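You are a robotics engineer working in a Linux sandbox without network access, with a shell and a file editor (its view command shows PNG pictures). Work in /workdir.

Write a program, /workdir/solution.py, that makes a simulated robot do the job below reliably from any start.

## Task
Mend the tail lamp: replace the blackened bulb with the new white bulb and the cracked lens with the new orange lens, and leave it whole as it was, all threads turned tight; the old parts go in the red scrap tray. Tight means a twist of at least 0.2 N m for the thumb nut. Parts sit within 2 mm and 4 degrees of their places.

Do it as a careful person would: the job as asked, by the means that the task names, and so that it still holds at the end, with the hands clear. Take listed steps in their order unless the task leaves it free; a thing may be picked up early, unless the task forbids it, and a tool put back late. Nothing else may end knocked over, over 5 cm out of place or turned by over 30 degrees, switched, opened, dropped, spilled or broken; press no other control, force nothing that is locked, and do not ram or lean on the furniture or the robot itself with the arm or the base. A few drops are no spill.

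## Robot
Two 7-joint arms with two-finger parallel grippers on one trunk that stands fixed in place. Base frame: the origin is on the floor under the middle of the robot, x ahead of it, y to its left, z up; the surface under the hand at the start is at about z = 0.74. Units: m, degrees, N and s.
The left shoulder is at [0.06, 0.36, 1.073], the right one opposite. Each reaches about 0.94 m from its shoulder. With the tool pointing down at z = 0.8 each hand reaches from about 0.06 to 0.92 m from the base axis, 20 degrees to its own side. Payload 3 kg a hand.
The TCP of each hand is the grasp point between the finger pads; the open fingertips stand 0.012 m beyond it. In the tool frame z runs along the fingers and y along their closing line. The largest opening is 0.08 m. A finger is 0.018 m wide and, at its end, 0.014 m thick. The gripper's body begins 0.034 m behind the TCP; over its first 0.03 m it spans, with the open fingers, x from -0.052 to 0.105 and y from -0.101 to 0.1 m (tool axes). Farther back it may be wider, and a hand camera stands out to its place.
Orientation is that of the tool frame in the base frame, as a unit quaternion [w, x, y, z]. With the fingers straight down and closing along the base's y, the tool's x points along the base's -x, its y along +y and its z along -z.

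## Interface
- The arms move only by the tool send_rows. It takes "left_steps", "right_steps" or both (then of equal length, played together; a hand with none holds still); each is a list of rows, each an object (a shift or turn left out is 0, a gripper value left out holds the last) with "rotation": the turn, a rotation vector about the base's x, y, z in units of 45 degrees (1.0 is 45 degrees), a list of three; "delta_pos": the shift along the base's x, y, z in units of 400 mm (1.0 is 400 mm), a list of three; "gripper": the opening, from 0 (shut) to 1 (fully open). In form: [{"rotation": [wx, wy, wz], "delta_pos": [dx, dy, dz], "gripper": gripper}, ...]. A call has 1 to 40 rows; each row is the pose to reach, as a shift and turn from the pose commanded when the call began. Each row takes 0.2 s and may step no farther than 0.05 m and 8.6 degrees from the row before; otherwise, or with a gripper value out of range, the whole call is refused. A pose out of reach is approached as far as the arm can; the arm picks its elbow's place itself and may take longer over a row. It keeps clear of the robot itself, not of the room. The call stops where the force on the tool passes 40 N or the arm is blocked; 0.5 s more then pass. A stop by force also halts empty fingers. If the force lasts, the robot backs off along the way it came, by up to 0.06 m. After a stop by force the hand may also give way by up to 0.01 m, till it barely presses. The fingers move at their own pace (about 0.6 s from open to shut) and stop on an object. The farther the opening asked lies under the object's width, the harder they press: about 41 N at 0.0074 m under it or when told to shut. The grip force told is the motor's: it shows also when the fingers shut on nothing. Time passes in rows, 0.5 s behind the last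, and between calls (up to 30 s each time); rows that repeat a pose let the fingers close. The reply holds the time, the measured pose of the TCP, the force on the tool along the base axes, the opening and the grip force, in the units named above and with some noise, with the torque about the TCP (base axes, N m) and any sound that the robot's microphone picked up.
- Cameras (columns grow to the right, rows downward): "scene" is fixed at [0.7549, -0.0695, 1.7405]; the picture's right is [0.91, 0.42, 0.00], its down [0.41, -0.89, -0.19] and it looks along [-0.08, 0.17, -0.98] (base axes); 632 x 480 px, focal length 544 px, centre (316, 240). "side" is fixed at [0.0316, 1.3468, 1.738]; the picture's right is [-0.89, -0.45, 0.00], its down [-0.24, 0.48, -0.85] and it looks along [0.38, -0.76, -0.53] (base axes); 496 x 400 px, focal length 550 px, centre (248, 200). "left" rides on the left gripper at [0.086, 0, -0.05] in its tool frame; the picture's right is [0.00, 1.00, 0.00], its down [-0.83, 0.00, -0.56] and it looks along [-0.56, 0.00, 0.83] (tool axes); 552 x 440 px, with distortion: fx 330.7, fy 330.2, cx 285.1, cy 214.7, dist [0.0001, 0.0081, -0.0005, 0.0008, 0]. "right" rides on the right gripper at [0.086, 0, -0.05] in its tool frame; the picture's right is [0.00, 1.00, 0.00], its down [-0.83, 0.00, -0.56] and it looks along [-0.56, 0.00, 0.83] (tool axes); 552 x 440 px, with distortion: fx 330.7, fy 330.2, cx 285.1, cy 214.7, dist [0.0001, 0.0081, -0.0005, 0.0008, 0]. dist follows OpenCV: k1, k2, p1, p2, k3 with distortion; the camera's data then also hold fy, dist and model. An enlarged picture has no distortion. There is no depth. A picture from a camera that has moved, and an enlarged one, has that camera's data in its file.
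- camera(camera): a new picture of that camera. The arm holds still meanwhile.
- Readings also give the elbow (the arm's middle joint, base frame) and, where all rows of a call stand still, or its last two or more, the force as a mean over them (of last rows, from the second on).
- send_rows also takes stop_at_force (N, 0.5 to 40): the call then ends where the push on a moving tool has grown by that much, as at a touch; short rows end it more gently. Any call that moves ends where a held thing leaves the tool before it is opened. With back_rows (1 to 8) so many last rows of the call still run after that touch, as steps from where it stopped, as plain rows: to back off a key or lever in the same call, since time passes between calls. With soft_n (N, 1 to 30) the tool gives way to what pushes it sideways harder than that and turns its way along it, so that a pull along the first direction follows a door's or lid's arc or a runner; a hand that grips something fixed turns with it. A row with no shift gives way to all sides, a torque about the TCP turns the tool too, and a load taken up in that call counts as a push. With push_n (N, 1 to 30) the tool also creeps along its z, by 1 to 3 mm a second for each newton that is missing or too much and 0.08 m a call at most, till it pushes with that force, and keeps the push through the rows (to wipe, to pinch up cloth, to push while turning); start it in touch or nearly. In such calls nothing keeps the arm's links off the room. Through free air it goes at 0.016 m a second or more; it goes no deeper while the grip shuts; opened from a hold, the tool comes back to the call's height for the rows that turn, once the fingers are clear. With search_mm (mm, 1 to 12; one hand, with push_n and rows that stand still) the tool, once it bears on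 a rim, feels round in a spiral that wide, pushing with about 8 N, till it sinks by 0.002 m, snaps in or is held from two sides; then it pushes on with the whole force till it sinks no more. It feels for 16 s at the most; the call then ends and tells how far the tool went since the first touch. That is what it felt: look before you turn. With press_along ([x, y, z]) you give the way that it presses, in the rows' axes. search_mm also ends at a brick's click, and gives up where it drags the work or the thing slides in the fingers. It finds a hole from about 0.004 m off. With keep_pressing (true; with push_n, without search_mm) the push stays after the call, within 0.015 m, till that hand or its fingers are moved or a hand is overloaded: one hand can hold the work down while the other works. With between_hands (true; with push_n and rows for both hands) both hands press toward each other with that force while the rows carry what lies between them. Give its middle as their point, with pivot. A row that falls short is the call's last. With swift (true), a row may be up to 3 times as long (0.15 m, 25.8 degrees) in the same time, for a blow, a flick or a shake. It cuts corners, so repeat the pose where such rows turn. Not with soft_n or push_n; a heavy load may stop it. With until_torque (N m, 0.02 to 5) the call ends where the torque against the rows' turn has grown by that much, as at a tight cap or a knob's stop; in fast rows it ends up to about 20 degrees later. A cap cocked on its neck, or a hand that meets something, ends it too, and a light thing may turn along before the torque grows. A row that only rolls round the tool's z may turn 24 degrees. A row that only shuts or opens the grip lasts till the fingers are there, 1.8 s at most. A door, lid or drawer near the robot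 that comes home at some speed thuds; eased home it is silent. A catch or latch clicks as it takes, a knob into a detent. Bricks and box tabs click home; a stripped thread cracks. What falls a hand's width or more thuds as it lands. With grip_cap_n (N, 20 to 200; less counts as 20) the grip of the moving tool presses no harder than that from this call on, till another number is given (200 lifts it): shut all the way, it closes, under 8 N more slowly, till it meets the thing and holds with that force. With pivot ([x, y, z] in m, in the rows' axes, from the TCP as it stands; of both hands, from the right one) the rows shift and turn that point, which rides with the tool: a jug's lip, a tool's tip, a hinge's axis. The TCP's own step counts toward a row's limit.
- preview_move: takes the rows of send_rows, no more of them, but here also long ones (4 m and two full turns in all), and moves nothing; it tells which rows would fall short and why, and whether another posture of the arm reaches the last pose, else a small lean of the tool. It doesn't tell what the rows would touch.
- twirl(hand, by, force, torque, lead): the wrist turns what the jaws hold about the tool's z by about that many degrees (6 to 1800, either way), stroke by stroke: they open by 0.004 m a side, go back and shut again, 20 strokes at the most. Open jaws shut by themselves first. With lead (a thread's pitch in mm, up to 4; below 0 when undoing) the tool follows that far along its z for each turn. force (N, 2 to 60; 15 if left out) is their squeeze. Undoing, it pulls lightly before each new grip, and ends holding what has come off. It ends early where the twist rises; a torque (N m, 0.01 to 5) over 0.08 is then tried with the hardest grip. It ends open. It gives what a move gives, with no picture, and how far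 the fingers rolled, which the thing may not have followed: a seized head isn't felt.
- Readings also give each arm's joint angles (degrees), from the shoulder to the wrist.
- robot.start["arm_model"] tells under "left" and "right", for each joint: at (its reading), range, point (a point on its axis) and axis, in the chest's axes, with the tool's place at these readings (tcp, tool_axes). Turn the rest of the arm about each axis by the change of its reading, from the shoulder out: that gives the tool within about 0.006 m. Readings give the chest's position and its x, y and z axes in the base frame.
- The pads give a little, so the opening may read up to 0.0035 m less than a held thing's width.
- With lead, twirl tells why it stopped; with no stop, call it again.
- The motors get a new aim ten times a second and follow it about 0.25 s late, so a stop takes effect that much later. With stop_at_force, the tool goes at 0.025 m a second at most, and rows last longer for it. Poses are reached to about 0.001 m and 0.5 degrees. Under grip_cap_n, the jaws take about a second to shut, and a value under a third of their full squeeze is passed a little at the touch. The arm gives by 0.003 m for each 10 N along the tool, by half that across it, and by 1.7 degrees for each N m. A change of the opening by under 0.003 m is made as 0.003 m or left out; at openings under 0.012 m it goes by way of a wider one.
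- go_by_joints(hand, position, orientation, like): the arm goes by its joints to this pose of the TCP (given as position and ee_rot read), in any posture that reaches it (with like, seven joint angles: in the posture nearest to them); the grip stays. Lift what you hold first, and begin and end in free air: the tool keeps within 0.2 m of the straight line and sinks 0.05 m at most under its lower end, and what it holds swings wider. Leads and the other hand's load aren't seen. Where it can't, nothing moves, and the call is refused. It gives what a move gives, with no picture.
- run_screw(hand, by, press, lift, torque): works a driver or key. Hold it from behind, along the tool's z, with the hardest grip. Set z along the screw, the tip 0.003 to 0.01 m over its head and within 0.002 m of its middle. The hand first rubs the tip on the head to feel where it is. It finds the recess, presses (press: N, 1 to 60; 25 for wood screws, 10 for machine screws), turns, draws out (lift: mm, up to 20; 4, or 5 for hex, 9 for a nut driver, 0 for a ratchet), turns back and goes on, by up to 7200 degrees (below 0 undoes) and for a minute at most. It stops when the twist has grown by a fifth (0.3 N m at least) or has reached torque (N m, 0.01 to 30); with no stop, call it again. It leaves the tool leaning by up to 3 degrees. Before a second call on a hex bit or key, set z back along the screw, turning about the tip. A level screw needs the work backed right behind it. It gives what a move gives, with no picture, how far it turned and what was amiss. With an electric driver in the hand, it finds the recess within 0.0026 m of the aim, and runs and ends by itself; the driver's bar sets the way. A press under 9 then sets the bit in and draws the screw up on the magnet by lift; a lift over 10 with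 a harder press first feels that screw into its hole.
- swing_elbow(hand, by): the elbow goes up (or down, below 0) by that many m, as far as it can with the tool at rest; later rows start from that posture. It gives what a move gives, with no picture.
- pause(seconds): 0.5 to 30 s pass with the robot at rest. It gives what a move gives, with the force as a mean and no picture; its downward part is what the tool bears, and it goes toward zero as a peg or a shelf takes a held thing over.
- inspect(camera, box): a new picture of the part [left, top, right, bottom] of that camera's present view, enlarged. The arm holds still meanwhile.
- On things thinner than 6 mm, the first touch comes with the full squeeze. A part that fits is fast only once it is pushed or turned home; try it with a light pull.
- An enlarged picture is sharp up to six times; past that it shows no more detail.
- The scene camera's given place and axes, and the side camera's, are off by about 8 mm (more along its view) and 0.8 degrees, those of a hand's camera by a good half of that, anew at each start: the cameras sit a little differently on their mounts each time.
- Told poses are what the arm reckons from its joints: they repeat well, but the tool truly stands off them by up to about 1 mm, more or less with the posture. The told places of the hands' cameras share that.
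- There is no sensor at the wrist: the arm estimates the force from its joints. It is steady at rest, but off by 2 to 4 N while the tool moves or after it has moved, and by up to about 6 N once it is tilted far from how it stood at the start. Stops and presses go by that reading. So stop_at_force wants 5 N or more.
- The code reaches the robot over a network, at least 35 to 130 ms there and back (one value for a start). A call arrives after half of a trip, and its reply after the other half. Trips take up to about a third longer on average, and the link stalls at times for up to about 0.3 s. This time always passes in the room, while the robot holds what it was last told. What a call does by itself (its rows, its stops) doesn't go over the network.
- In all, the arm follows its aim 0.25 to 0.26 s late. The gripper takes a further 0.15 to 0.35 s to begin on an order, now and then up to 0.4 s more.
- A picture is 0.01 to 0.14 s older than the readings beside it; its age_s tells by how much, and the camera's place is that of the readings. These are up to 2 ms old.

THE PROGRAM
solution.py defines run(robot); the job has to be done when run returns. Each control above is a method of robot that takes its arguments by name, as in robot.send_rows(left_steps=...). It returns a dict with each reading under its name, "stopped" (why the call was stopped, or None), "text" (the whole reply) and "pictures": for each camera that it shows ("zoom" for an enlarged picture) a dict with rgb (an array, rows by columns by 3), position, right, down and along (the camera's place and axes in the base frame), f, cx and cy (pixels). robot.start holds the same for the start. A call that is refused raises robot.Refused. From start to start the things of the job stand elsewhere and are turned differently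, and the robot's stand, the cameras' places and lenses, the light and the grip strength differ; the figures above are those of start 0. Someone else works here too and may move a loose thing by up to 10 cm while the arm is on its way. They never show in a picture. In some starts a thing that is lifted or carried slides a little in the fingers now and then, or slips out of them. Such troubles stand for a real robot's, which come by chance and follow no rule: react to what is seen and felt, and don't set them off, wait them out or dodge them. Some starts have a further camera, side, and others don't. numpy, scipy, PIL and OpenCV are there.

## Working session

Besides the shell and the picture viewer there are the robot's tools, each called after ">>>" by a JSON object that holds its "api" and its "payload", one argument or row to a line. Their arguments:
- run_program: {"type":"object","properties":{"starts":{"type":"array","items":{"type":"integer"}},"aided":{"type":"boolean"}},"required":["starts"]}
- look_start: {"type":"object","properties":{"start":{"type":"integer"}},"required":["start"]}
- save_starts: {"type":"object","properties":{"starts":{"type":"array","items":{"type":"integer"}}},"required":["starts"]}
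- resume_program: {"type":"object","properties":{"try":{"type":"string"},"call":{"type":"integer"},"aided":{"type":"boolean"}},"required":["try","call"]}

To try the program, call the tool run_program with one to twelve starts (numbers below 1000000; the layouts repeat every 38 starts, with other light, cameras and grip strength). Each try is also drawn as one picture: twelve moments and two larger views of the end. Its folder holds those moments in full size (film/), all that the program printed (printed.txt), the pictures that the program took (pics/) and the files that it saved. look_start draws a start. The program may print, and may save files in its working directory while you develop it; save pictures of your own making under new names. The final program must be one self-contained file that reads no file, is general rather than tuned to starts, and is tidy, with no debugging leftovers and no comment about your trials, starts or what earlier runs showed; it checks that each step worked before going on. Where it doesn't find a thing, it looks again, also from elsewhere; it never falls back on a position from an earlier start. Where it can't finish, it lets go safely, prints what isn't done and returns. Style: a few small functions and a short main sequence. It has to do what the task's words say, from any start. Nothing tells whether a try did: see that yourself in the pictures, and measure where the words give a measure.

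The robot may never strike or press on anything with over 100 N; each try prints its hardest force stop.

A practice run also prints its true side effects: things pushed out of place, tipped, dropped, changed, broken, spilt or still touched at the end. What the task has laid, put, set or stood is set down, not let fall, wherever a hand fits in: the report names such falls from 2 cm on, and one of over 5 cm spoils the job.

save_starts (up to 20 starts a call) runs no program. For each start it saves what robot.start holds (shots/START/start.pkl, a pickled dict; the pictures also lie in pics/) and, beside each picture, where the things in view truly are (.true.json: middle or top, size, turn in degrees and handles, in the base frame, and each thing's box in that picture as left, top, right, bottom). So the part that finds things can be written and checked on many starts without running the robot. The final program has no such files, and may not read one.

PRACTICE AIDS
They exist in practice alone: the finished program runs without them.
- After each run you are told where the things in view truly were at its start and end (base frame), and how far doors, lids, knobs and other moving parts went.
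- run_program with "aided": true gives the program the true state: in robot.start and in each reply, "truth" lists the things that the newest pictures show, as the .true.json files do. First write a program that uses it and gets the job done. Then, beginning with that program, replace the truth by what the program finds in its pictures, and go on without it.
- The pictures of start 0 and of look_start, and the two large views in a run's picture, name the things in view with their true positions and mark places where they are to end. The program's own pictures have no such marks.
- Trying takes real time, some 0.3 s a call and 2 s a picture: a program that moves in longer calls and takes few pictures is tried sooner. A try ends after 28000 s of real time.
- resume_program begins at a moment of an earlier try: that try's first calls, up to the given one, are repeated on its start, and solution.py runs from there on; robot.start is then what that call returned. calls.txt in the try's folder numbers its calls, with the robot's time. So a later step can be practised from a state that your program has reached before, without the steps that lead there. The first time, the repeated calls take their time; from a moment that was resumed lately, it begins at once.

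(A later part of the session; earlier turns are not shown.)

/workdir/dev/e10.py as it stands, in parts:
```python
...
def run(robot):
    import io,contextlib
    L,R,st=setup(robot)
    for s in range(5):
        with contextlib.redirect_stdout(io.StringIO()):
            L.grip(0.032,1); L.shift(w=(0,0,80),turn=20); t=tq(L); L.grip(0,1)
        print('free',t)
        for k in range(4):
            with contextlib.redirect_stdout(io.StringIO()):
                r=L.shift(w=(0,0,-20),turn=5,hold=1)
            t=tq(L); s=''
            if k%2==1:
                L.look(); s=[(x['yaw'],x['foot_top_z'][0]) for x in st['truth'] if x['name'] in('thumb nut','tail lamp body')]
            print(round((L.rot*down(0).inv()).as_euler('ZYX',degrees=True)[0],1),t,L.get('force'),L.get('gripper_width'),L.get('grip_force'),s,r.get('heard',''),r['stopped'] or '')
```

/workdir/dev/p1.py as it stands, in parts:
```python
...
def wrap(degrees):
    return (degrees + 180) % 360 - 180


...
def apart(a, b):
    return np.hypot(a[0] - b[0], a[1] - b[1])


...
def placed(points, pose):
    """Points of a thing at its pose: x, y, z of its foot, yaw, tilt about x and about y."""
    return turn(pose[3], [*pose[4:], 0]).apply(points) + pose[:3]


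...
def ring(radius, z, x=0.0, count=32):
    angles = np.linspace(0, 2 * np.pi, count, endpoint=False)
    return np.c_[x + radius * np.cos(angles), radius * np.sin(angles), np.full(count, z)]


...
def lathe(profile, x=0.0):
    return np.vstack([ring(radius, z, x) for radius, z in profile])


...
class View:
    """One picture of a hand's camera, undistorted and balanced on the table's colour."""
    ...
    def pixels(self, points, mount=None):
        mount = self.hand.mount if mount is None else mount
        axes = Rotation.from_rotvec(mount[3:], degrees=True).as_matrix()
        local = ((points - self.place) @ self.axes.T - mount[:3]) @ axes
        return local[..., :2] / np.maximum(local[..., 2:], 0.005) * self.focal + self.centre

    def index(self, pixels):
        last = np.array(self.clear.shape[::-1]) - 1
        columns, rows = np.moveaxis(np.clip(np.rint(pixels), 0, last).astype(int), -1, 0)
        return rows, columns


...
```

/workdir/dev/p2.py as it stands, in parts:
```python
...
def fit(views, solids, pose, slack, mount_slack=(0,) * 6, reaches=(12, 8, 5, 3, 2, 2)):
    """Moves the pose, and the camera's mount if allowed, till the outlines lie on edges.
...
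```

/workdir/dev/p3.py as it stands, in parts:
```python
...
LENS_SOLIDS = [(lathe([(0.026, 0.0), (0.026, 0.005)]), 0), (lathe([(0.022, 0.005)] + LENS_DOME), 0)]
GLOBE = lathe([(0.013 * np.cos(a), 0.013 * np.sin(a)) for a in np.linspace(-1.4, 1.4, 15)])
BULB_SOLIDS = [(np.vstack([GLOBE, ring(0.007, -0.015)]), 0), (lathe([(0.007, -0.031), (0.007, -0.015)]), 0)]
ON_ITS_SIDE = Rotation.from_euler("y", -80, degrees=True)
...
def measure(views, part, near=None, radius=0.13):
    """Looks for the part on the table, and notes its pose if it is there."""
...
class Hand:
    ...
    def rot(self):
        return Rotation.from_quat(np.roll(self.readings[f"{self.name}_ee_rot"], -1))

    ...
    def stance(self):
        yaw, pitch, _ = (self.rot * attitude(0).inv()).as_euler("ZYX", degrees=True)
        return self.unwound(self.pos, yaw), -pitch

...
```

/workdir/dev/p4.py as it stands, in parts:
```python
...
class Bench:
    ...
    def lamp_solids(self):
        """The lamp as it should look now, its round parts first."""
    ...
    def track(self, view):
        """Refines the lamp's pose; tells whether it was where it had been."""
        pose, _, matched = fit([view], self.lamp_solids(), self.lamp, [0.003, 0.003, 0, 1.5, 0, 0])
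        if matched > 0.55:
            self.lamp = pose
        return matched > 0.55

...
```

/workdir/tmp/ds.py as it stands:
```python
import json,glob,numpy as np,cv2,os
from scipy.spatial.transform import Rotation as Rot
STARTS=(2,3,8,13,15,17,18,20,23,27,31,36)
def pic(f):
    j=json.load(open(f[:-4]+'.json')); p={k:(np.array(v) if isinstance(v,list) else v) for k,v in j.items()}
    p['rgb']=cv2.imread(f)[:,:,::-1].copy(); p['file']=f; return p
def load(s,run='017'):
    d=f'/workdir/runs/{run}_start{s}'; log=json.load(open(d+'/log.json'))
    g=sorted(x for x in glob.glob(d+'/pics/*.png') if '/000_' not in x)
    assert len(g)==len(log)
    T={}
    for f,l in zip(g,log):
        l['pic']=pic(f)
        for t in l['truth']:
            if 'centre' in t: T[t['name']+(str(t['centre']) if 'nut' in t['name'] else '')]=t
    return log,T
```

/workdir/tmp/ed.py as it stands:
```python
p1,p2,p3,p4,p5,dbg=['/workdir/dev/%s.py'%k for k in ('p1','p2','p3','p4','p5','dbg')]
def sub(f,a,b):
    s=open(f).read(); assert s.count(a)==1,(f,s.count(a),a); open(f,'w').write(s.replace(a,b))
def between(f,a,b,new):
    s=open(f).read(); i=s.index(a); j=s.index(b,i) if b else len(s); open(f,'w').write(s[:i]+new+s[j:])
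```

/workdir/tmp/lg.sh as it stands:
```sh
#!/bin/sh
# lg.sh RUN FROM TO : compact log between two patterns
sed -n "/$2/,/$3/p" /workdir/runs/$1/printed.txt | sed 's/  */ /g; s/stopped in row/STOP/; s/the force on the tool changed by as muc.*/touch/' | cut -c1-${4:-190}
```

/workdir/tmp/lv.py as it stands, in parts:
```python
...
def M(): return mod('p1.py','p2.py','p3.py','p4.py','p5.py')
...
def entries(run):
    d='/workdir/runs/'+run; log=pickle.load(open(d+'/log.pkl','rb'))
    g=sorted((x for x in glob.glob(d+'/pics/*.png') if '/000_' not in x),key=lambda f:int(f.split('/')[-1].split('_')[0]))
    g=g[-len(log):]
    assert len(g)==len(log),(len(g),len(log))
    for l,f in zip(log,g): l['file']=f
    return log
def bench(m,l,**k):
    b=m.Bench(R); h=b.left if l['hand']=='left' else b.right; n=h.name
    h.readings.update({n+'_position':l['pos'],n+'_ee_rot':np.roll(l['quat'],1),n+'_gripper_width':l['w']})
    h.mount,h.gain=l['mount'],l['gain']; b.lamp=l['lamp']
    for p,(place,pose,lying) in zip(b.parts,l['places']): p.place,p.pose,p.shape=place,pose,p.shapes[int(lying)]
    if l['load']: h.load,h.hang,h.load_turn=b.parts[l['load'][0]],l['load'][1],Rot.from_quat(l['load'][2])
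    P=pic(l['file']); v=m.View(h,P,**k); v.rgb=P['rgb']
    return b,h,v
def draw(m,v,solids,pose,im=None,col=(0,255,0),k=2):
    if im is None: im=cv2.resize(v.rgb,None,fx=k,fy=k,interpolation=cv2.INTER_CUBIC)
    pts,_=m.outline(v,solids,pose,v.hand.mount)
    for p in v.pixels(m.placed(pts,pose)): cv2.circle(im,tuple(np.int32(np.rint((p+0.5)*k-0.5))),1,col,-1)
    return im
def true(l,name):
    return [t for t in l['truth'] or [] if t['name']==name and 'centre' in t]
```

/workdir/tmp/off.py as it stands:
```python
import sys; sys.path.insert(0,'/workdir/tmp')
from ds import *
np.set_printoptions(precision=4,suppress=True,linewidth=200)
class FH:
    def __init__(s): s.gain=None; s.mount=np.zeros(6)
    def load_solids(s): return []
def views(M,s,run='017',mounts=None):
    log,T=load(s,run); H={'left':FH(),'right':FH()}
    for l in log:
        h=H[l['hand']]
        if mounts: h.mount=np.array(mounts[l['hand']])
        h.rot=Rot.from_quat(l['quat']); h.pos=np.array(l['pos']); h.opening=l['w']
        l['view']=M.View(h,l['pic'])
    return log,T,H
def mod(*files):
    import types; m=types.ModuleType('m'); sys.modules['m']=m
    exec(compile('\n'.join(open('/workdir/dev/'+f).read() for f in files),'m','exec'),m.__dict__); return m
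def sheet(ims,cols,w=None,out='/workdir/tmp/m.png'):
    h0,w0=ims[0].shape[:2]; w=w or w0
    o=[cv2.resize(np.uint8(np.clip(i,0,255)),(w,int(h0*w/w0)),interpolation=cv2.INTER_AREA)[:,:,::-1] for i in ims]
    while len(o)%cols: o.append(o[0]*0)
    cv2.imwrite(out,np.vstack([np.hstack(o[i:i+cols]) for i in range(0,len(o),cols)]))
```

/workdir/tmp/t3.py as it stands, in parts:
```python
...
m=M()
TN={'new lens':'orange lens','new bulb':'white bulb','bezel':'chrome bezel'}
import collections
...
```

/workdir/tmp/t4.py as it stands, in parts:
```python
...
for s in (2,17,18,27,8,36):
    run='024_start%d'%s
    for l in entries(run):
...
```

View /workdir/tmp/m.png

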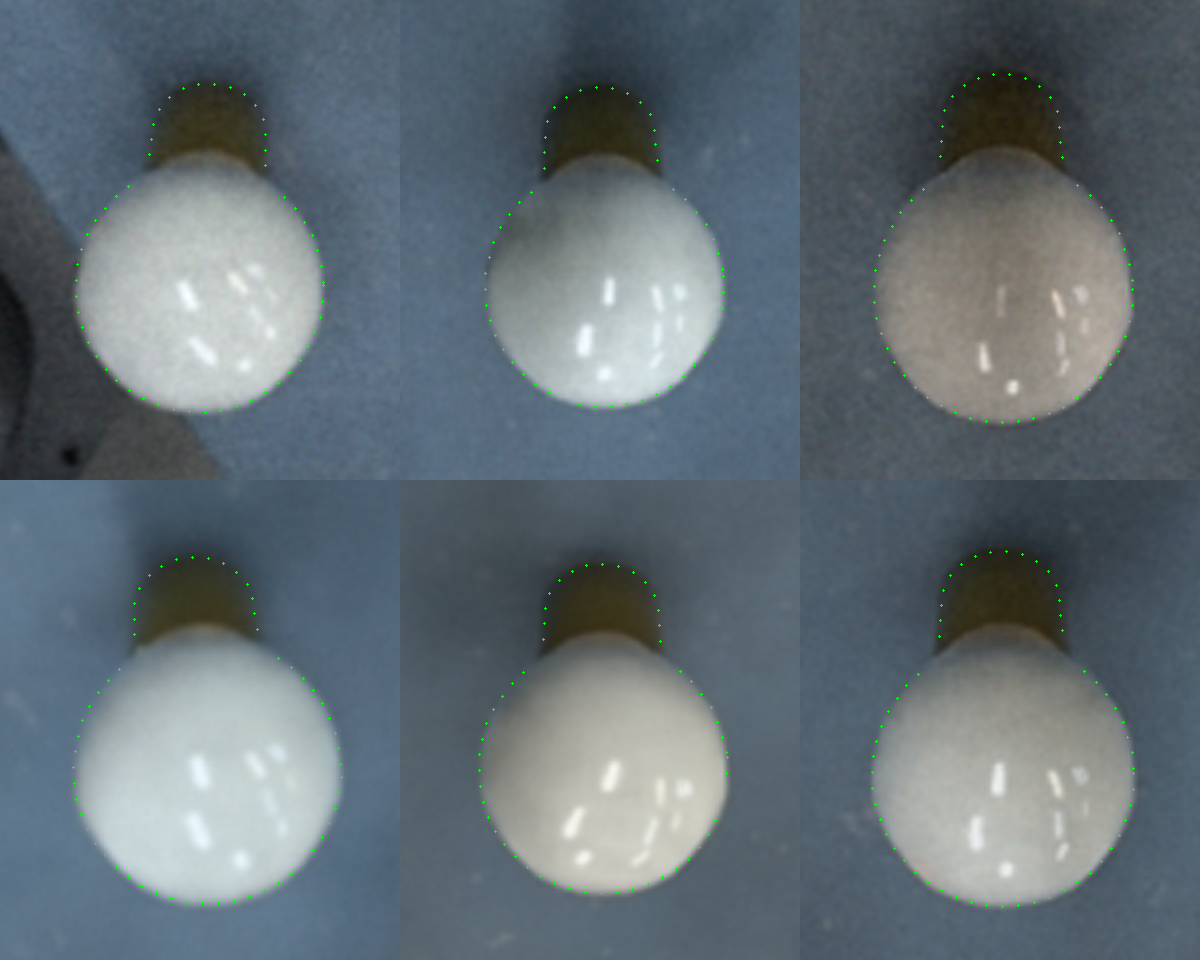

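```bash
cd /workdir && cat > tmp/t5.py <<'E'
from lv import *
m=M(); ims=[]
TN={'new lens':'orange lens','new bulb':'white bulb','bezel':'chrome bezel'}
for s in (2,15,17,18,27,8,36):
    run='024_start%d'%s; es=entries(run)
    good=[l for l in es if l['hand']=='left' and l['mount'].any()][-1]
    for name in ('new bulb','new lens'):
        close=None
        for l in es:
            if l['hand']!='left' or l['pos'][2]>0.87 or not l['mount'].any(): continue
            b,h,v=bench(m,l); p=[q for q in b.parts if q.name==name][0]
            if abs(h.stance[1])<3 and p.place=='table' and p.pose is not None and m.apart(p.pose,h.pos)<0.02 and not p.lying and h.load is None and m.measure([v],p,p.pose,0.015):
                close=(l,v,p); break
        if not close: continue
        t=true(close[0],TN[name])[0]; views=[]
        for l in es:
            if l['hand']=='left' and l['n']<=close[0]['n'] and true(l,TN[name]) and m.apart(true(l,TN[name])[0]['centre'],t['centre'])<0.0011:
                l=dict(l,mount=good['mount'],gain=good['gain']); b,h,v=bench(m,l)
                if np.linalg.norm(v.place-close[2].pose[:3])<0.33 and v.clear[v.index(v.pixels(close[2].pose[:3]))]: views.append(v)
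        out=m.fit(views,close[2].shape.solids,close[2].pose,[.004,.004,.004,0,0,0])
        print(s,name,len(views),'z',round((out[0][2]-close[2].pose[2])*1000,1),'err',(close[1].tool.inv().apply(np.r_[out[0][:2]-t['centre'][:2],0])*1000).round(1),'was',(close[1].tool.inv().apply(np.r_[close[2].pose[:2]-t['centre'][:2],0])*1000).round(1),round(out[2],2),t['centre'][2],t['foot_top_z'])
E
cd tmp && python3 t5.py
```

```text
2 new bulb 1 z -0.6 err [-1.2 -0.5 -0. ] was [-0.6 -0.4 -0. ] 0.96 0.762 [0.74, 0.784]
2 new lens 3 z 0.0 err [ 0.8 -0.6 -0. ] was [ 0.8 -0.5 -0. ] 0.89 0.76 [0.74, 0.78]
15 new bulb 1 z -0.2 err [-2.1  1.1 -0. ] was [-1.9  1.  -0. ] 0.95 0.762 [0.74, 0.784]
15 new lens 19 z 0.1 err [ 0.4  0.6 -0. ] was [ 0.3  0.2 -0. ] 0.72 0.76 [0.74, 0.78]
17 new bulb 1 z -0.0 err [-2.3 -0.6  0. ] was [-2.3 -0.6  0. ] 0.98 0.762 [0.74, 0.784]
17 new lens 1 z -2.9 err [-4.6  0.1 -0. ] was [-1.  -0.4 -0. ] 0.52 0.76 [0.74, 0.78]
18 new bulb 1 z -0.3 err [-2.3 -0.8 -0. ] was [-2.1 -0.8 -0. ] 0.98 0.762 [0.74, 0.784]
18 new lens 1 z -3.1 err [-4.1 -0.3 -0. ] was [-0.1 -0.8 -0. ] 0.6 0.76 [0.74, 0.78]
27 new bulb 1 z -1.1 err [-3.3 -0.1  0. ] was [-2.3 -0.3 -0. ] 0.92 0.762 [0.74, 0.784]
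27 new lens 1 z -0.7 err [-1.   0.8 -0. ] was [-0.3  0.6 -0. ] 0.62 0.76 [0.74, 0.78]
8 new bulb 1 z -0.4 err [-2.5  0.2 -0. ] was [-2.1  0.2 -0. ] 0.95 0.762 [0.74, 0.784]
8 new lens 2 z -0.5 err [-1.   0.3  0. ] was [-0.6  0.3  0. ] 0.87 0.76 [0.74, 0.78]
36 new bulb 1 z -0.1 err [-0.1 -0.6  0. ] was [-0.1 -0.6  0. ] 1.0 0.762 [0.74, 0.784]
36 new lens 4 z 0.7 err [ 1.3 -0.2 -0. ] was [ 1.2 -0.1 -0. ] 0.64 0.76 [0.74, 0.78]
```

```bash
cd /workdir && cat > tmp/t6.py <<'E'
from lv import *
m=M(); ims=[]
TN={'new lens':'orange lens','new bulb':'white bulb','bezel':'chrome bezel'}
MID={'new lens':0.02,'new bulb':-0.009,'bezel':0.005,'thumb nut':0.0077}
rows=[]
for s in (2,15,17,18,27,8,36):
    run='024_start%d'%s
    for l in entries(run):
        if not l['load']: continue
        b,h,v=bench(m,l,see_load=True); p=h.load
        ts=true(l,TN.get(p.name,p.name))
        if not ts: continue
        t=min(ts,key=lambda t:np.linalg.norm(t['centre']-h.pos))
        tr=h.rot.inv().apply(np.array(t['centre'])-[0,0,MID[p.name]]-h.pos)*1000
        pose=np.r_[h.pos+h.rot.apply(h.hang),h.stance[0],0,0]
        o=[]
        for sl in ([.002,.002,.004,0,0,0],[0,0,.004,0,0,0]):
            f,_,ma=m.fit([v],p.shape.solids,pose,sl,reaches=(24,16,12,8,5,3,2,2))
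            o.append('%s m%.2f'%((h.rot.inv().apply(f[:3]-h.pos)*1000).round(1),ma))
        rows.append((p.name,'%2d true %s hang %s | %s'%(s,tr.round(1),(h.hang*1000).round(1),' | '.join(o))))
for r in sorted(rows): print(*r)
E
cd tmp && python3 t6.py | sed 's/  */ /g'
```

```text
bezel 2 true [-0.6 0.5 14.5] hang [ 0.3 -0. 15. ] | [-0.2 -0.8 14.6] m0.72 | [ 0.3 0. 14.6] m0.38
bezel 8 true [ 0.2 0.5 13.4] hang [-0. -0. 13.7] | [-0.7 0.4 14.3] m0.73 | [-0. 0. 13.4] m0.57
bezel 8 true [ 0.6 0.1 13.8] hang [ 0.6 0. 13.6] | [-0. 0.8 14.2] m0.92 | [ 0.6 -0. 13.6] m0.45
bezel 15 true [-0.9 -0.1 14. ] hang [ 0. -0. 14.2] | [-0.9 1.1 14.2] m0.89 | [ 0. 0. 13.2] m0.29
bezel 15 true [-1. 0.6 14.5] hang [-0.3 -0. 14.4] | [-0.8 1.6 14.4] m0.87 | [-0.3 0. 14. ] m0.24
bezel 15 true [-2. 0.8 13.7] hang [ 0.2 -0. 14.2] | [-1.8 1.4 14.5] m0.93 | [ 0.2 -0. 12.1] m0.22
bezel 17 true [ 0.3 -0.2 13.3] hang [-0.1 0. 13.3] | [ 0.2 -0.6 13.6] m0.83 | [-0.1 0. 14.2] m0.41
bezel 18 true [ 0.5 0. 14.1] hang [ 0.1 0. 14. ] | [-0.2 -0.9 13.3] m0.76 | [ 0.1 0. 13. ] m0.30
bezel 18 true [ 1.8 0. 13.5] hang [ 0.1 0. 13.8] | [ 0.7 -0.4 13.8] m0.72 | [ 0.1 0. 13.7] m0.54
bezel 18 true [-0.2 -0.3 14.1] hang [-0.1 -0. 14.4] | [-0.8 -0.5 14.3] m0.80 | [-0.1 0. 13.7] m0.49
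bezel 27 true [ 0.4 -0.1 14.1] hang [-0.5 0. 14.3] | [-1. 0.5 13.8] m0.69 | [-0.5 0. 13.3] m0.38
bezel 36 true [-1.9 0.8 20.6] hang [-0.5 -0. 14.3] | [-0.5 -0.8 18.9] m0.81 | [-0.5 -0. 18.7] m0.38
new bulb 2 true [0.5 0.3 6.1] hang [-0.6 -0. 5.7] | [-0.8 -0.6 5.8] m0.74 | [-0.6 -0. 5.8] m0.57
new bulb 8 true [1.8 0.7 5.9] hang [0.2 0. 5.7] | [-0.6 0.4 5.7] m0.75 | [0.2 0. 5.4] m0.60
new bulb 15 true [ 2. -0.3 4.3] hang [-0.1 -0. 5.1] | [0.4 0.6 3.8] m0.55 | [-0.1 0. 4.1] m0.21
new bulb 15 true [1.9 0.2 5.6] hang [0.5 0. 5.8] | [2.1 0.9 3.6] m0.58 | [0.5 0. 4.3] m0.45
new bulb 17 true [2. 0.6 6.6] hang [0.6 0. 5.9] | [ 1.2 -0.7 5.3] m0.61 | [ 0.6 -0. 6. ] m0.60
new bulb 18 true [ 2.4 -0.4 5.7] hang [-0. 0. 6.1] | [ 0.3 -0.3 5.5] m0.60 | [-0. -0. 5.7] m0.62
new bulb 27 true [ 2.5 -0.2 6.4] hang [ 0.1 -0. 5.9] | [ 0.1 -0.6 5.8] m0.73 | [ 0.1 -0. 5.8] m0.50
new bulb 36 true [0.3 0.5 7.2] hang [0.2 0. 6.6] | [ 0. -1.2 6. ] m0.77 | [ 0.2 -0. 6.3] m0.59
new lens 2 true [-1.4 0. 24.4] hang [-0.6 -0. 25.1] | [-1. -0.3 24.8] m0.87 | [-0.6 0. 24.6] m0.76
new lens 8 true [ 0.4 0.3 25.1] hang [-0.3 -0. 25.4] | [-1.2 0.3 25.9] m0.88 | [-0.3 0. 25.3] m0.39
new lens 15 true [-1.2 0.2 23.6] hang [-0.3 0. 24.5] | [-1.1 1. 24.5] m0.90 | [-0.3 0. 23.6] m0.41
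new lens 17 true [ 0.1 -0.2 24.9] hang [-0. -0. 25.5] | [-0.5 -0.9 25.5] m0.89 | [-0. 0. 25.2] m0.46
new lens 18 true [-0.8 -0.2 24.8] hang [-0.2 0. 24.8] | [-1.8 -0.6 25.1] m0.92 | [-0.2 0. 23. ] m0.65
new lens 27 true [ 0.5 -0. 24.4] hang [-0.5 0. 24.8] | [-1.4 0.4 24.8] m0.89 | [-0.5 -0. 23.5] m0.78
new lens 36 true [-2.2 0.3 24.9] hang [-0.2 -0. 25.3] | [-1. -1.1 24.7] m0.95 | [-0.2 0. 23.9] m0.24
thumb nut 2 true [-0.1 -0.2 14.7] hang [-0. -0. 14.8] | [-0.3 -0.4 14.8] m1.00 | [-0. -0. 14.7] m0.94
thumb nut 2 true [-0.9 -0.1 14.6] hang [-0.3 -0. 14.6] | [-1.4 -0.8 14.6] m0.97 | [-0.3 -0. 13.9] m0.72
thumb nut 8 true [ 1.4 -0.1 14.4] hang [ 0.5 -0. 14.1] | [ 0.3 1. 14.7] m0.97 | [ 0.5 -0. 14.6] m0.64
thumb nut 8 true [ 2. -0. 15.2] hang [ 0.5 -0. 14.9] | [ 0. 0.9 15.5] m0.97 | [ 0.5 0. 15.3] m0.74
thumb nut 15 true [ 1. 1.1 15.2] hang [ 0.6 0. 14.9] | [ 1. 1.5 15.4] m0.81 | [ 0.6 0. 15.8] m0.30
thumb nut 15 true [ 1.9 -0.2 13.8] hang [ 0.3 0. 13.6] | [ 1.9 0.9 13.8] m0.82 | [ 0.3 -0. 14.5] m0.53
thumb nut 17 true [ 0.8 -0.4 15.2] hang [ 0. -0. 14.5] | [-0.1 -0.7 15. ] m0.92 | [ 0. 0. 15.] m0.83
thumb nut 17 true [ 1.3 -0.1 15. ] hang [ 0.5 -0. 14.3] | [ 0.5 -0.5 14.3] m1.00 | [ 0.5 -0. 14.3] m0.86
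thumb nut 18 true [ 0.2 0.3 15.1] hang [-0.1 -0. 14.5] | [-1.1 -0.2 14.4] m0.92 | [-0.1 -0. 13.9] m0.76
thumb nut 18 true [ 2.5 0.3 15. ] hang [ 0.3 0. 14.7] | [ 0.9 -0.2 14.4] m0.90 | [ 0.3 -0. 14.7] m0.80
thumb nut 27 true [ 0.9 0.3 14.6] hang [ 0.5 -0. 14.6] | [ 0. 0.3 13.9] m0.98 | [ 0.5 -0. 13.6] m0.93
thumb nut 27 true [ 1. -0.8 15.2] hang [-0.3 0. 14.6] | [-1.1 0.3 15.1] m0.98 | [-0.3 -0. 14.6] m0.95
```

```bash
cd /workdir && for f in runs/02[0-4]*/printed.txt; do grep -HE "(offer<fit_bulb<attempt|offer<fit_lens<attempt|offer<screw_on<attempt|shift<touch_down<offer)" $f | sed 's/runs.//; s/.printed.txt//; s/  */ /g; s/F \[[^]]*\] Tz [-0-9.]* //; s/j3 [-0-9]* //; s/stopped in row [0-9]* (left hand)://; s/the force on the tool.*/touch/; s/it sank and bears again, or is held from/sank/; s/the left tool went since the first touch://' | cut -c1-170; done | grep -B1 "attempt" | grep -v '^--' | tail -40
```

```text
024_start15: 556.9 #251 l shift<touch_down<offer [0.6325 0.1406 0.7978] [-65.1 0.1] w 0.0236  touch
024_start15: 573.9 #252 l offer<fit_bulb<attempt [0.635 0.1425 0.7949] [-64.3 -0.3] w 0.0238 [' [0.002, 0.0021, -0.0026]']
024_start15: 727.9 #367 l shift<touch_down<offer [0.6324 0.1408 0.7925] [-65.1 -0. ] w 0.0441  touch
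024_start15: 733.9 #368 l offer<fit_lens<attempt [0.6294 0.1409 0.7866] [-64.8 -1. ] w 0.0441  sank [' [-0.0033, 0.0002, -0.0059]']
024_start15: 886.1 #474 l shift<touch_down<offer [0.613 0.18 0.8068] [-65. 0.1] w 0.0234  touch
024_start15: 889.6 #475 l offer<screw_on<attempt [0.6115 0.1796 0.7993] [-65. -0.1] w 0.0234  sank [' [-0.0019, -0.0004, -0.0078]']
024_start15:1070.5 #556 l shift<touch_down<offer [ 0.7031 -0.0112 0.8056] [-64.5 -0.1] w 0.0245  touch
024_start15:1074.2 #557 l offer<screw_on<attempt [ 0.701 -0.0118 0.7976] [-64.5 -0.3] w 0.0234  sank [' [-0.0023, -0.0001, -0.0081]']
024_start18: 614.0 #300 l shift<touch_down<offer [0.6005 0.1726 0.7928] [-90.4 -0. ] w 0.0439  touch
024_start18: 618.0 #301 l offer<fit_lens<attempt [0.5981 0.173 0.7868] [-90.3 -0.3] w 0.0439  sank [' [-0.0023, 0.0005, -0.0059]']
024_start27: 880.7 #437 l shift<touch_down<offer [ 0.6519 -0.1046 0.8068] [-106.3 0.1] w 0.0245  touch
024_start27: 884.4 #438 l offer<screw_on<attempt [ 0.6503 -0.1026 0.7988] [-106.3 -0.4] w 0.0234  sank [' [-0.0019, 0.002, -0.008]']
024_start36: 591.5 #288 l shift<touch_down<offer [0.5402 0.2356 0.7932] [-89.7 -0.2] w 0.0439  touch
024_start36: 595.7 #289 l offer<fit_lens<attempt [0.539 0.2372 0.7871] [-89.4 -1. ] w 0.0439  sank [' [-0.0014, 0.0014, -0.006]']
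024_start8: 584.9 #285 l shift<touch_down<offer [0.6407 0.0975 0.7933] [-73.7 0. ] w 0.0439  touch
024_start8: 589.9 #286 l offer<fit_lens<attempt [0.6386 0.0983 0.7871] [-73.7 -0.5] w 0.0439  sank [' [-0.0023, 0.0011, -0.0059]']
024_start8: 698.4 #369 l shift<touch_down<offer [0.6258 0.1381 0.8069] [-72.8 0.1] w 0.0247  touch
024_start8: 702.3 #370 l offer<screw_on<attempt [0.6232 0.138 0.7996] [-72.8 -0.5] w 0.0244  sank [' [-0.0026, 0.0001, -0.0074]']
```

```bash
cd /workdir && tmp/lg.sh 024_start15 "=.*fit_bulb" "=.*fit_lens" 210 | grep -vE "recover|fit track" | sed 's/Tz [-0-9.]* //' | head -64; cat tmp/pl.py
```

```text
===== 479.0 #202 fit_bulb []
 482.4 #205 by joints right [18.5, -38.7, -27.7, 155.9, -19.3, 61.1, 5.8] -> [-4.3, -35.0, -5.7, 156.6, -3.6, 58.1, -7.1] None
 487.7 plan reach_for [0.9369 0.3059 0.759 ] 156.5 -45
 492.5 #209 fit measure new bulb [0.9363 0.3084 0.771 ] [0. 0. 0.] m 0.58 moved [-0.6 0.2 0. ] ('ERR', [10.3, -1.6], 0.751, 107.0, 80) 
 492.5 #209 fit measure new bulb [0.9356 0.3086 0.753 ] [164.3 0. 0. ] m 0.87 moved [1.7 0.7 0. ] ('ERR', [9.6, -1.4], 0.751, 107.0, 80) 
 500.4 #212 l go<lower<reach_for [0.9363 0.3076 0.7615] [-199.4 -45.2] F [-0.3, 1.0, 0.7] w 0.042 j3 40 
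 502.7 #214 l grip<clasp<pick [0.9357 0.3089 0.759 ] [-199.4 -45.1] F [-0.1, -0.4, 2.1] w 0.0238 j3 40 
 503.4 #215 l shift<pick<fetch [0.9343 0.3085 0.7824] [-199.4 -44.9] F [-0.4, 0.2, 1.0] w 0.0238 j3 38 
 503.4 plan set_down [0.645 0.535 0.759] 220.8 -45
 509.0 #217 l go<set_down<park [0.6451 0.5353 0.7662] [-139.2 -45. ] F [-1.3, 2.9, 2.2] w 0.0238 j3 -41 
 510.9 #218 l shift<touch_down<set_down [0.645 0.5346 0.7585] [-139.2 -45. ] F [-1.5, 1.9, 3.8] w 0.0238 j3 -41 STOP 7 (left hand): touch
 512.0 #219 l grip<let_go<set_down [0.645 0.5346 0.7585] [-139.2 -45. ] F [-1.3, 1.9, 3.7] w 0.0397 j3 -41 
 513.0 #220 l shift<back_off<set_down [0.6351 0.527 0.7978] [-139.3 -44.9] F [-2.0, 2.1, 2.2] w 0.0397 j3 -44 
 513.0 plan reach_for [0.645 0.5346 0.759 ] 224.3 25.0
 515.3 #222 fit measure new bulb [0.6565 0.5486 0.771 ] [0. 0. 0.] m 0.25 moved [0.5 4. 0. ] ('ERR', [17.5, 20.6], 0.751, 168.0, 80) 
 515.3 #222 fit measure new bulb [0.6468 0.5355 0.753 ] [227. 0. 0.] m 0.83 moved [4.9 0.9 0. ] ('ERR', [7.8, 7.5], 0.751, 168.0, 80) 
 520.9 #226 l go<lower<reach_for [0.6462 0.5356 0.7608] [-133.5 24.9] F [-0.6, 2.0, 0.5] w 0.0428 j3 6 
 523.5 #228 l grip<clasp<pick [0.6474 0.5361 0.7585] [-132.9 25.1] F [0.6, 0.7, -0.2] w 0.0238 j3 6 
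 524.3 #229 l shift<pick<fetch [0.647 0.536 0.7828] [-132.8 25.3] F [-0.3, 0.4, -0.4] w 0.0238 j3 6 
 524.3 plan set_down [0.6051 0.5336 0.7728] -15 -55.0
 531.2 #231 l go<set_down<park [0.6045 0.5337 0.7802] [-14.6 -55.1] F [0.3, 2.4, 2.5] w 0.0238 j3 -30 
 532.9 #232 l shift<touch_down<set_down [0.6048 0.5337 0.7754] [-14.7 -55.1] F [-0.7, 2.1, 2.4] w 0.0238 j3 -30 STOP 5 (left hand): touch
 534.0 #233 l grip<let_go<set_down [0.6048 0.5337 0.7754] [-14.6 -55.1] F [-0.5, 2.0, 2.2] w 0.0397 j3 -30 
 535.0 #234 l shift<back_off<set_down [0.6188 0.5299 0.8121] [-14.9 -55. ] F [-0.4, 2.2, 1.2] w 0.0397 j3 -30 
 535.0 plan reach_for [0.5997 0.5351 0.777 ] -425.1 0.0
 537.5 #236 fit measure new bulb [0.6007 0.5337 0.771 ] [0. 0. 0.] m 0.95 moved [-2. 2.5 0. ] ('ERR', [1.7, -1.3], 0.762, -30.0, 0) 
 537.5 #236 fit measure new bulb [0.6091 0.5203 0.753 ] [120.8 0. 0. ] m 0.39 moved [0.4 0.2 0. ] ('ERR', [10.1, -14.7], 0.762, -30.0, 0) 
 540.9 #238 l go<lower<reach_for [0.6008 0.534 0.7796] [-64.7 0.1] F [-0.4, 0.8, 0.3] w 0.0428 j3 -11 
 543.5 #240 l grip<clasp<pick [0.6008 0.5339 0.7761] [-65.3 -0.2] F [-0.7, 0.0, 0.8] w 0.0239 j3 -11 
 544.3 #241 l shift<pick<fetch [0.6003 0.534 0.8011] [-65.3 -0.2] F [-0.6, 1.7, 0.4] w 0.0239 j3 -12 
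 547.8 held new bulb true offset [ 2.1 -0.3 13.3] hang [-0.1 -0. 5.1] yaw -23.0 -65 tilt 4
 553.6 #248 l go<offer<fit_bulb [0.6322 0.1414 0.8025] [-65.1 0.1] F [-2.0, 2.1, 0.4] w 0.0236 j3 -7 
 556.9 #251 l shift<touch_down<offer [0.6325 0.1406 0.7978] [-65.1 0.1] F [0.1, 1.1, 0.4] w 0.0236 j3 -7 STOP 6 (left hand): touch
 573.9 #252 l offer<fit_bulb<attempt [0.635 0.1425 0.7949] [-64.3 -0.3] F [-2.8, 2.8, 9.7] w 0.0238 j3 -6 ['the left tool went since the first touch: [0.002, 0.0021, -0.0026]']
fit_bulb: the new bulb doesn't find its socket
 575.6 plan set_down [0.5549 0.0551 0.7761] -425.0 0.0
 579.4 #256 l go<set_down<park [0.5551 0.0554 0.7847] [-65.1 0. ] F [-1.5, 1.5, 1.7] w 0.0238 j3 -3 
 581.7 #257 l shift<touch_down<set_down [0.555 0.0555 0.7734] [-65.1 0. ] F [-1.1, 1.1, 1.5] w 0.0238 j3 -3 STOP 9 (left hand): touch
 582.8 #258 l grip<let_go<set_down [0.555 0.0555 0.7734] [-65.1 0. ] F [-1.2, 1.1, 1.5] w 0.0397 j3 -3 
 583.8 #259 l shift<back_off<set_down [0.5549 0.0555 0.8184] [-65.1 0. ] F [-0.6, 1.9, 0.1] w 0.0397 j3 -3 
 585.9 plan reach_for [0.555 0.0554 0.777 ] -404.9 0.0
 587.7 #263 fit measure new bulb [0.5564 0.0526 0.771 ] [0. 0. 0.] m 0.39 moved [0.3 3.2 0. ] ('ERR', [-3.6, 5.6], 0.751, 21.0, 80) 
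 587.7 #263 fit measure new bulb [0.565 0.0392 0.753 ] [123. 0. 0.] m 0.82 moved [-2. -1.2 0. ] ('ERR', [5.0, -7.8], 0.751, 21.0, 80) 
 587.7 plan reach_for [0.565 0.0392 0.759 ] 187.6 -15
 592.0 #265 fit measure new bulb [0.5715 0.0405 0.771 ] [0. 0. 0.] m 0.28 moved [-5.5 -0.2 0. ] ('ERR', [11.5, -6.5], 0.751, 21.0, 80) 
 592.0 #265 fit measure new bulb [0.5657 0.0389 0.753 ] [122. 0. 0.] m 0.79 moved [3.7 1.2 0. ] ('ERR', [5.7, -8.1], 0.751, 21.0, 80) 
 596.9 #269 l go<lower<reach_for [0.5656 0.0385 0.769 ] [-173.2 -14.7] F [-2.9, 2.3, 1.3] w 0.0747 j3 1 STOP 5 (left hand): touch
fit_bulb: the hand met something on its way to the new bulb
 603.3 plan reach_for [0.5657 0.0389 0.759 ] 187.6 -15
 607.0 #276 fit measure new bulb [0.5775 0.0422 0.771 ] [0. 0. 0.] m 0.25 moved [1.8 1.3 0. ] ('ERR', [17.5, -4.8], 0.751, 21.0, 80) 
 607.0 #276 fit measure new bulb [0.5655 0.039 0.753 ] [122.3 0. 0. ] m 0.80 moved [1.3 0.1 0. ] ('ERR', [5.5, -8.0], 0.751, 21.0, 80) 
 611.1 #279 l go<lower<reach_for [0.5659 0.0397 0.7687] [-172.2 -15.1] F [-2.9, 3.1, 3.9] w 0.0747 j3 0 STOP 5 (left hand): touch
fit_bulb: the hand met something on its way to the new bulb
 617.7 plan reach_for [0.5655 0.039 0.759 ] 187.6 -15
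 621.5 #286 fit measure new bulb [0.5722 0.0408 0.771 ] [0. 0. 0.] m 0.27 moved [-5.2 -1.2 0. ] ('ERR', [12.2, -6.2], 0.751, 21.0, 80) 
 621.5 #286 fit measure new bulb [0.5658 0.039 0.753 ] [121.9 0. 0. ] m 0.71 moved [3.3 1.5 0. ] ('ERR', [5.8, -8.0], 0.751, 21.0, 80) 
 625.1 #288 l go<lower<reach_for [0.5665 0.0387 0.7687] [-172.9 -15.3] F [-1.6, 0.5, 1.7] w 0.0747 j3 0 STOP 5 (left hand): touch
fit_bulb: the hand met something on its way to the new bulb
 631.6 plan reach_for [0.5658 0.039 0.759 ] 187.6 -15
 635.3 #295 fit measure new bulb [0.5777 0.0419 0.771 ] [0. 0. 0.] m 0.25 moved [1.9 1. 0. ] ('ERR', [17.7, -5.1], 0.751, 21.0, 80) 
 635.3 #295 fit measure new bulb [0.5654 0.0387 0.753 ] [122.6 0. 0. ] m 0.83 moved [ 1.7 -1.2 0. ] ('ERR', [5.4, -8.3], 0.751, 21.0, 80) 
 640.2 #299 l go<lower<reach_for [0.5654 0.0393 0.7611] [-171.6 -15. ] F [-1.4, 0.9, 0.9] w 0.0747 j3 0 
 643.5 #301 l grip<clasp<pick [0.5662 0.0386 0.7592] [-172.2 -15. ] F [-0.4, 1.5, 1.5] w 0.0255 j3 0 
 644.2 #302 l shift<pick<fetch [0.5656 0.0385 0.7837] [-172.2 -15. ] F [-0.5, 2.0, 2.1] w 0.0255 j3 2 
import sys,pickle,glob
src=''.join(open(f'dev/p{k}.py').read() for k in range(1,6))
exec(src)
np.set_printoptions(precision=4,suppress=True,linewidth=200)
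class R:
    start={'left_position':[0.5,0.3,0.95],'left_ee_rot':[0,0,1,0],'right_position':[0.4,-0.42,1.04],'right_ee_rot':[0,0,1,0],'left_gripper_width':0.04,'right_gripper_width':0.08}
def load(run,step):
    b=Bench(R); s=pickle.load(open(glob.glob(f'runs/{run}/state_{step:02d}_*.pkl')[0],'rb'))
    b.room.bare=np.unpackbits(s['room'])[:b.room.bare.size].reshape(b.room.SIZE).astype(bool); b.lamp,b.lamp_home=s['lamp'],s['home']
    for p,(place,pose,lying) in zip(b.parts+[b.tray],s['parts']): p.place,p.pose,p.shape=place,pose,p.shapes[int(lying)]
    return b
if __name__=='__main__':
    ims=[]
    for run in ('021_start35','021_start5','021_start13'):
        b=load(run,8); part=b.new_bulb; h=b.heights(part)
        print(run,part.pose)
        for pose in (part.pose, pose_at([0.63,0.355,0.753],-45),pose_at([0.495,0.205,0.753],-45)):
            yaw,lean=pose[3],25
            tcp=pose[:3]+0.006*UP; body=tcp+attitude(yaw,lean).apply(hand_points(0.042))
            roomy=ndimage.maximum_filter(h,9)
            print('  ',pose[:4],0.3*b.left.strain(tcp,yaw,lean),20*b.room.overlap(h,body),0.15*np.tanh(4*b.room.overlap(roomy,body)), body[:,2].min())
        ims.append(cv2.resize(np.uint8(np.clip(b.heights()*2500,0,255))[::-1,::-1],None,fx=2,fy=2,interpolation=0))
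    cv2.imwrite('tmp/m.png',np.hstack(ims))
```

```bash
cd /workdir && cat > tmp/e.py <<'E'
exec(open('/workdir/tmp/ed.py').read())
sub(p3,"GLOBE = lathe([(0.013 * np.cos(a), 0.013 * np.sin(a)) for a in np.linspace(-1.4, 1.4, 15)])","GLOBE = lathe([(0.0129 * np.cos(a), 0.0012 + 0.0129 * np.sin(a)) for a in np.linspace(-1.4, 1.4, 15)])")
sub(p3,"[(np.vstack([GLOBE, ring(0.007, -0.015)]), 0), (lathe([(0.007, -0.031), (0.007, -0.015)]), 0)]","[(np.vstack([GLOBE, ring(0.007, -0.014)]), 0), (lathe([(0.007, -0.0305), (0.007, -0.014)]), 0)]")
E
python3 tmp/e.py; cat > tmp/t6.py <<'E'
from lv import *
m=M(); ims=[]
TN={'new lens':'orange lens','new bulb':'white bulb','bezel':'chrome bezel'}
MID={'new lens':0.02,'new bulb':-0.009,'bezel':0.005,'thumb nut':0.0077}
rows=[]
for s in (2,15,17,18,27,8,36):
    run='024_start%d'%s
    for l in entries(run):
        if not l['load']: continue
        b,h,v=bench(m,l,see_load=True); p=h.load
        ts=true(l,TN.get(p.name,p.name))
        if not ts: continue
        t=min(ts,key=lambda t:np.linalg.norm(t['centre']-h.pos))
        pose=np.r_[h.pos+h.rot.apply(h.hang),h.stance[0],0,0]
        f,_,ma=m.fit([v],p.shape.solids,pose,[.002,.002,.004,1.0*bool(p.shape.period),2,2],reaches=(24,16,12,8,5,3,2,2))
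        mid=m.placed(np.array([0,0,MID[p.name]]),f)
        e=h.rot.inv().apply(mid-t['centre'])*1000
        e0=h.rot.inv().apply(pose[:3]+[0,0,MID[p.name]]-t['centre'])*1000
        h.hang=h.rot.inv().apply(f[:3]-h.pos)
        v2=m.View(h,pic(l['file'])); b.track(v2); tl=true(l,'tail lamp body')[0]
        el=h.rot.inv().apply(np.r_[b.lamp[:2]-tl['centre'][:2],0])*1000
        rows.append((p.name,'%2d rel %s was %s dz %.1f tilt %s true %d m%.2f'%(s,(e-el)[:2].round(1),(e0-el)[:2].round(1),e[2],h.rot.inv().apply([*f[4:],0])[:2].round(1),t['tilt'],ma)+(' skew %.1f lamp %.1f'%(f[3]-pose[3],m.wrap(b.lamp[3]-tl['yaw'])) if p.shape.period else '')))
for r in sorted(rows): print(*r)
E
cd tmp && python3 t6.py | sed 's/  */ /g'
```

```text
bezel 2 rel [0.1 0.1] was [0.6 0.6] dz 0.3 tilt [-0.3 0.2] true 0 m0.89 skew 0.3 lamp -0.2
bezel 8 rel [ 0.4 -0.2] was [ 1. -0.8] dz 0.5 tilt [-0.2 -0.5] true 1 m0.92 skew 0.2 lamp -0.9
bezel 8 rel [0.3 1.7] was [1. 0.9] dz 0.5 tilt [-0.5 0.1] true 1 m0.92 skew 0.0 lamp 0.1
bezel 15 rel [ 0.4 -2.5] was [ 0.9 -3.7] dz 0.1 tilt [-0.4 0.2] true 0 m0.93 skew -0.3 lamp -0.3
bezel 15 rel [-0.6 -0.4] was [ 1.4 -1.9] dz 0.8 tilt [-0.2 0. ] true 0 m0.93 skew 0.0 lamp 0.5
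bezel 15 rel [-1.7 0.6] was [-0.8 -0.3] dz 0.4 tilt [-0.4 0.1] true 0 m0.94 skew -0.2 lamp -0.5
bezel 17 rel [ 0.6 -0.1] was [0.2 0.6] dz 0.1 tilt [0.5 0.5] true 0 m0.82 skew 0.2 lamp 0.3
bezel 18 rel [ 0.4 -0.7] was [-0.3 -0.3] dz -0.0 tilt [-0.8 -0.4] true 1 m0.85 skew 0.1 lamp -0.8
bezel 18 rel [ 0.4 -1.3] was [ 1. -0.8] dz 0.1 tilt [-0.7 -0. ] true 0 m0.83 skew 0.0 lamp -0.4
bezel 18 rel [-0. -1.1] was [ 0.3 -0.4] dz -0.4 tilt [-0.5 0.4] true 0 m0.82 skew 0.2 lamp -0.8
bezel 27 rel [ 0.5 -0.4] was [ 1. -0.8] dz 0.2 tilt [0. 0.6] true 1 m0.85 skew -0.0 lamp -0.5
bezel 36 rel [ 1.6 -0.8] was [1.5 0.1] dz -1.7 tilt [-0.5 -0. ] true 0 m0.83 skew -0.1 lamp 0.0
new bulb 2 rel [-1.6 0.4] was [-1.3 1. ] dz 0.7 tilt [ 0.2 -0.4] true 2 m0.71
new bulb 8 rel [-0.6 0.2] was [-0.6 -0.6] dz -0.5 tilt [ 1.1 -0.4] true 1 m0.62
new bulb 15 rel [-0.6 0.2] was [-1.6 -0.7] dz -0.7 tilt [-0.5 0.3] true 1 m0.72
new bulb 15 rel [-1.3 -0.1] was [-2.5 -0.7] dz 0.4 tilt [0.9 0.8] true 4 m0.59
new bulb 17 rel [-0.2 -0.7] was [-0.4 -0.1] dz -0.1 tilt [ 0.4 -0.2] true 0 m0.65
new bulb 18 rel [-1.9 0.4] was [-1.7 0.6] dz 1.1 tilt [ 0.5 -0.5] true 1 m0.60
new bulb 27 rel [-1.5 -0.4] was [-1.4 0.1] dz 0.4 tilt [ 0.2 -0.5] true 0 m0.67
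new bulb 36 rel [-0.1 -0.6] was [-0.7 0.6] dz -0.4 tilt [0.1 0.7] true 1 m0.65
new lens 2 rel [0.4 0.3] was [0.8 0.6] dz 0.5 tilt [ 0. -0.5] true 0 m0.88
new lens 8 rel [-0.7 0.3] was [0.2 0. ] dz 0.8 tilt [0. 0.1] true 0 m0.88
new lens 15 rel [0.7 0.4] was [ 1.5 -0.6] dz 0.8 tilt [-0.2 -0. ] true 1 m0.92
new lens 17 rel [ 0.6 -0.4] was [1.1 0.5] dz 0.6 tilt [-0.3 -0.2] true 0 m0.87
new lens 18 rel [-0.7 -0.4] was [1.4 0.3] dz 0.7 tilt [-0.4 0.9] true 0 m0.97
new lens 27 rel [-0.7 -0. ] was [ 0.2 -0.5] dz 0.4 tilt [0.3 0.2] true 0 m0.86
new lens 36 rel [ 0.5 -0.3] was [1.3 1. ] dz -0.2 tilt [-0.5 -0. ] true 0 m0.95
thumb nut 2 rel [-0.2 0.7] was [0.7 1.5] dz -0.2 tilt [-0.3 0.5] true 1 m1.00
thumb nut 2 rel [-0.2 0.9] was [0.1 1.3] dz 0.2 tilt [-0.2 -0. ] true 0 m1.00
thumb nut 8 rel [-0.4 1.9] was [-0. 1.] dz 0.3 tilt [0.6 0.1] true 1 m1.00
thumb nut 8 rel [-0.9 0.8] was [-0.8 -0.1] dz 0.2 tilt [0.4 0.2] true 1 m0.97
thumb nut 15 rel [-0.5 -0.7] was [-0.6 -2.2] dz 0.3 tilt [ 0.1 -0.5] true 0 m0.84
thumb nut 15 rel [-0.9 -0.2] was [-1.8 -1.1] dz 0.4 tilt [ 0.1 -1. ] true 0 m0.87
thumb nut 17 rel [-0.1 -0.2] was [-0. 0.4] dz -0.7 tilt [ 0. -0.] true 0 m1.00
thumb nut 17 rel [-0.5 -0.7] was [-0.5 0. ] dz -0.2 tilt [-0.2 0. ] true 0 m0.92
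thumb nut 18 rel [ 1.2 -0.8] was [ 1.8 -0.6] dz -0.9 tilt [-0.3 0.5] true 0 m0.89
thumb nut 18 rel [-0.8 -0.3] was [-1. -0.1] dz -0.4 tilt [-0.5 -0.4] true 1 m0.90
thumb nut 27 rel [ 1. -0.3] was [ 1.5 -0.6] dz -0.7 tilt [0.3 0.1] true 1 m0.95
thumb nut 27 rel [-0.5 0.3] was [-0. 0.] dz -0.3 tilt [0. 0.5] true 0 m0.98
```

```bash
cd /workdir && cat > tmp/t7.py <<'E'
from lv import *
m=M(); ims=[]
for s,name in ((18,'new bulb'),(15,'new bulb'),(15,'bezel'),(8,'bezel')):
    for l in entries('024_start%d'%s):
        if not l['load']: continue
        b,h,v=bench(m,l,see_load=True); p=h.load
        if p.name!=name: continue
        pose=np.r_[h.pos+h.rot.apply(h.hang),h.stance[0],0,0]
        f,_,ma=m.fit([v],p.shape.solids,pose,[.002,.002,.004,1.0*bool(p.shape.period),2,2],reaches=(24,16,12,8,5,3,2,2))
        if name=='bezel':
            v2=m.View(h,pic(l['file'])); v2.rgb=v.rgb; b.track(v2); ims.append(draw(m,v2,b.lamp_solids(),b.lamp))
        else:
            im=draw(m,v,p.shape.solids,f,k=4); c=np.int32(v.pixels(f[:3]-[0,0,0.008])*4); ims.append(im[c[1]-330:c[1]+330,c[0]-414:c[0]+414])
        break
sheet(ims,2,700)
E
cd tmp && python3 t7.py
```

```text
(no output)
```

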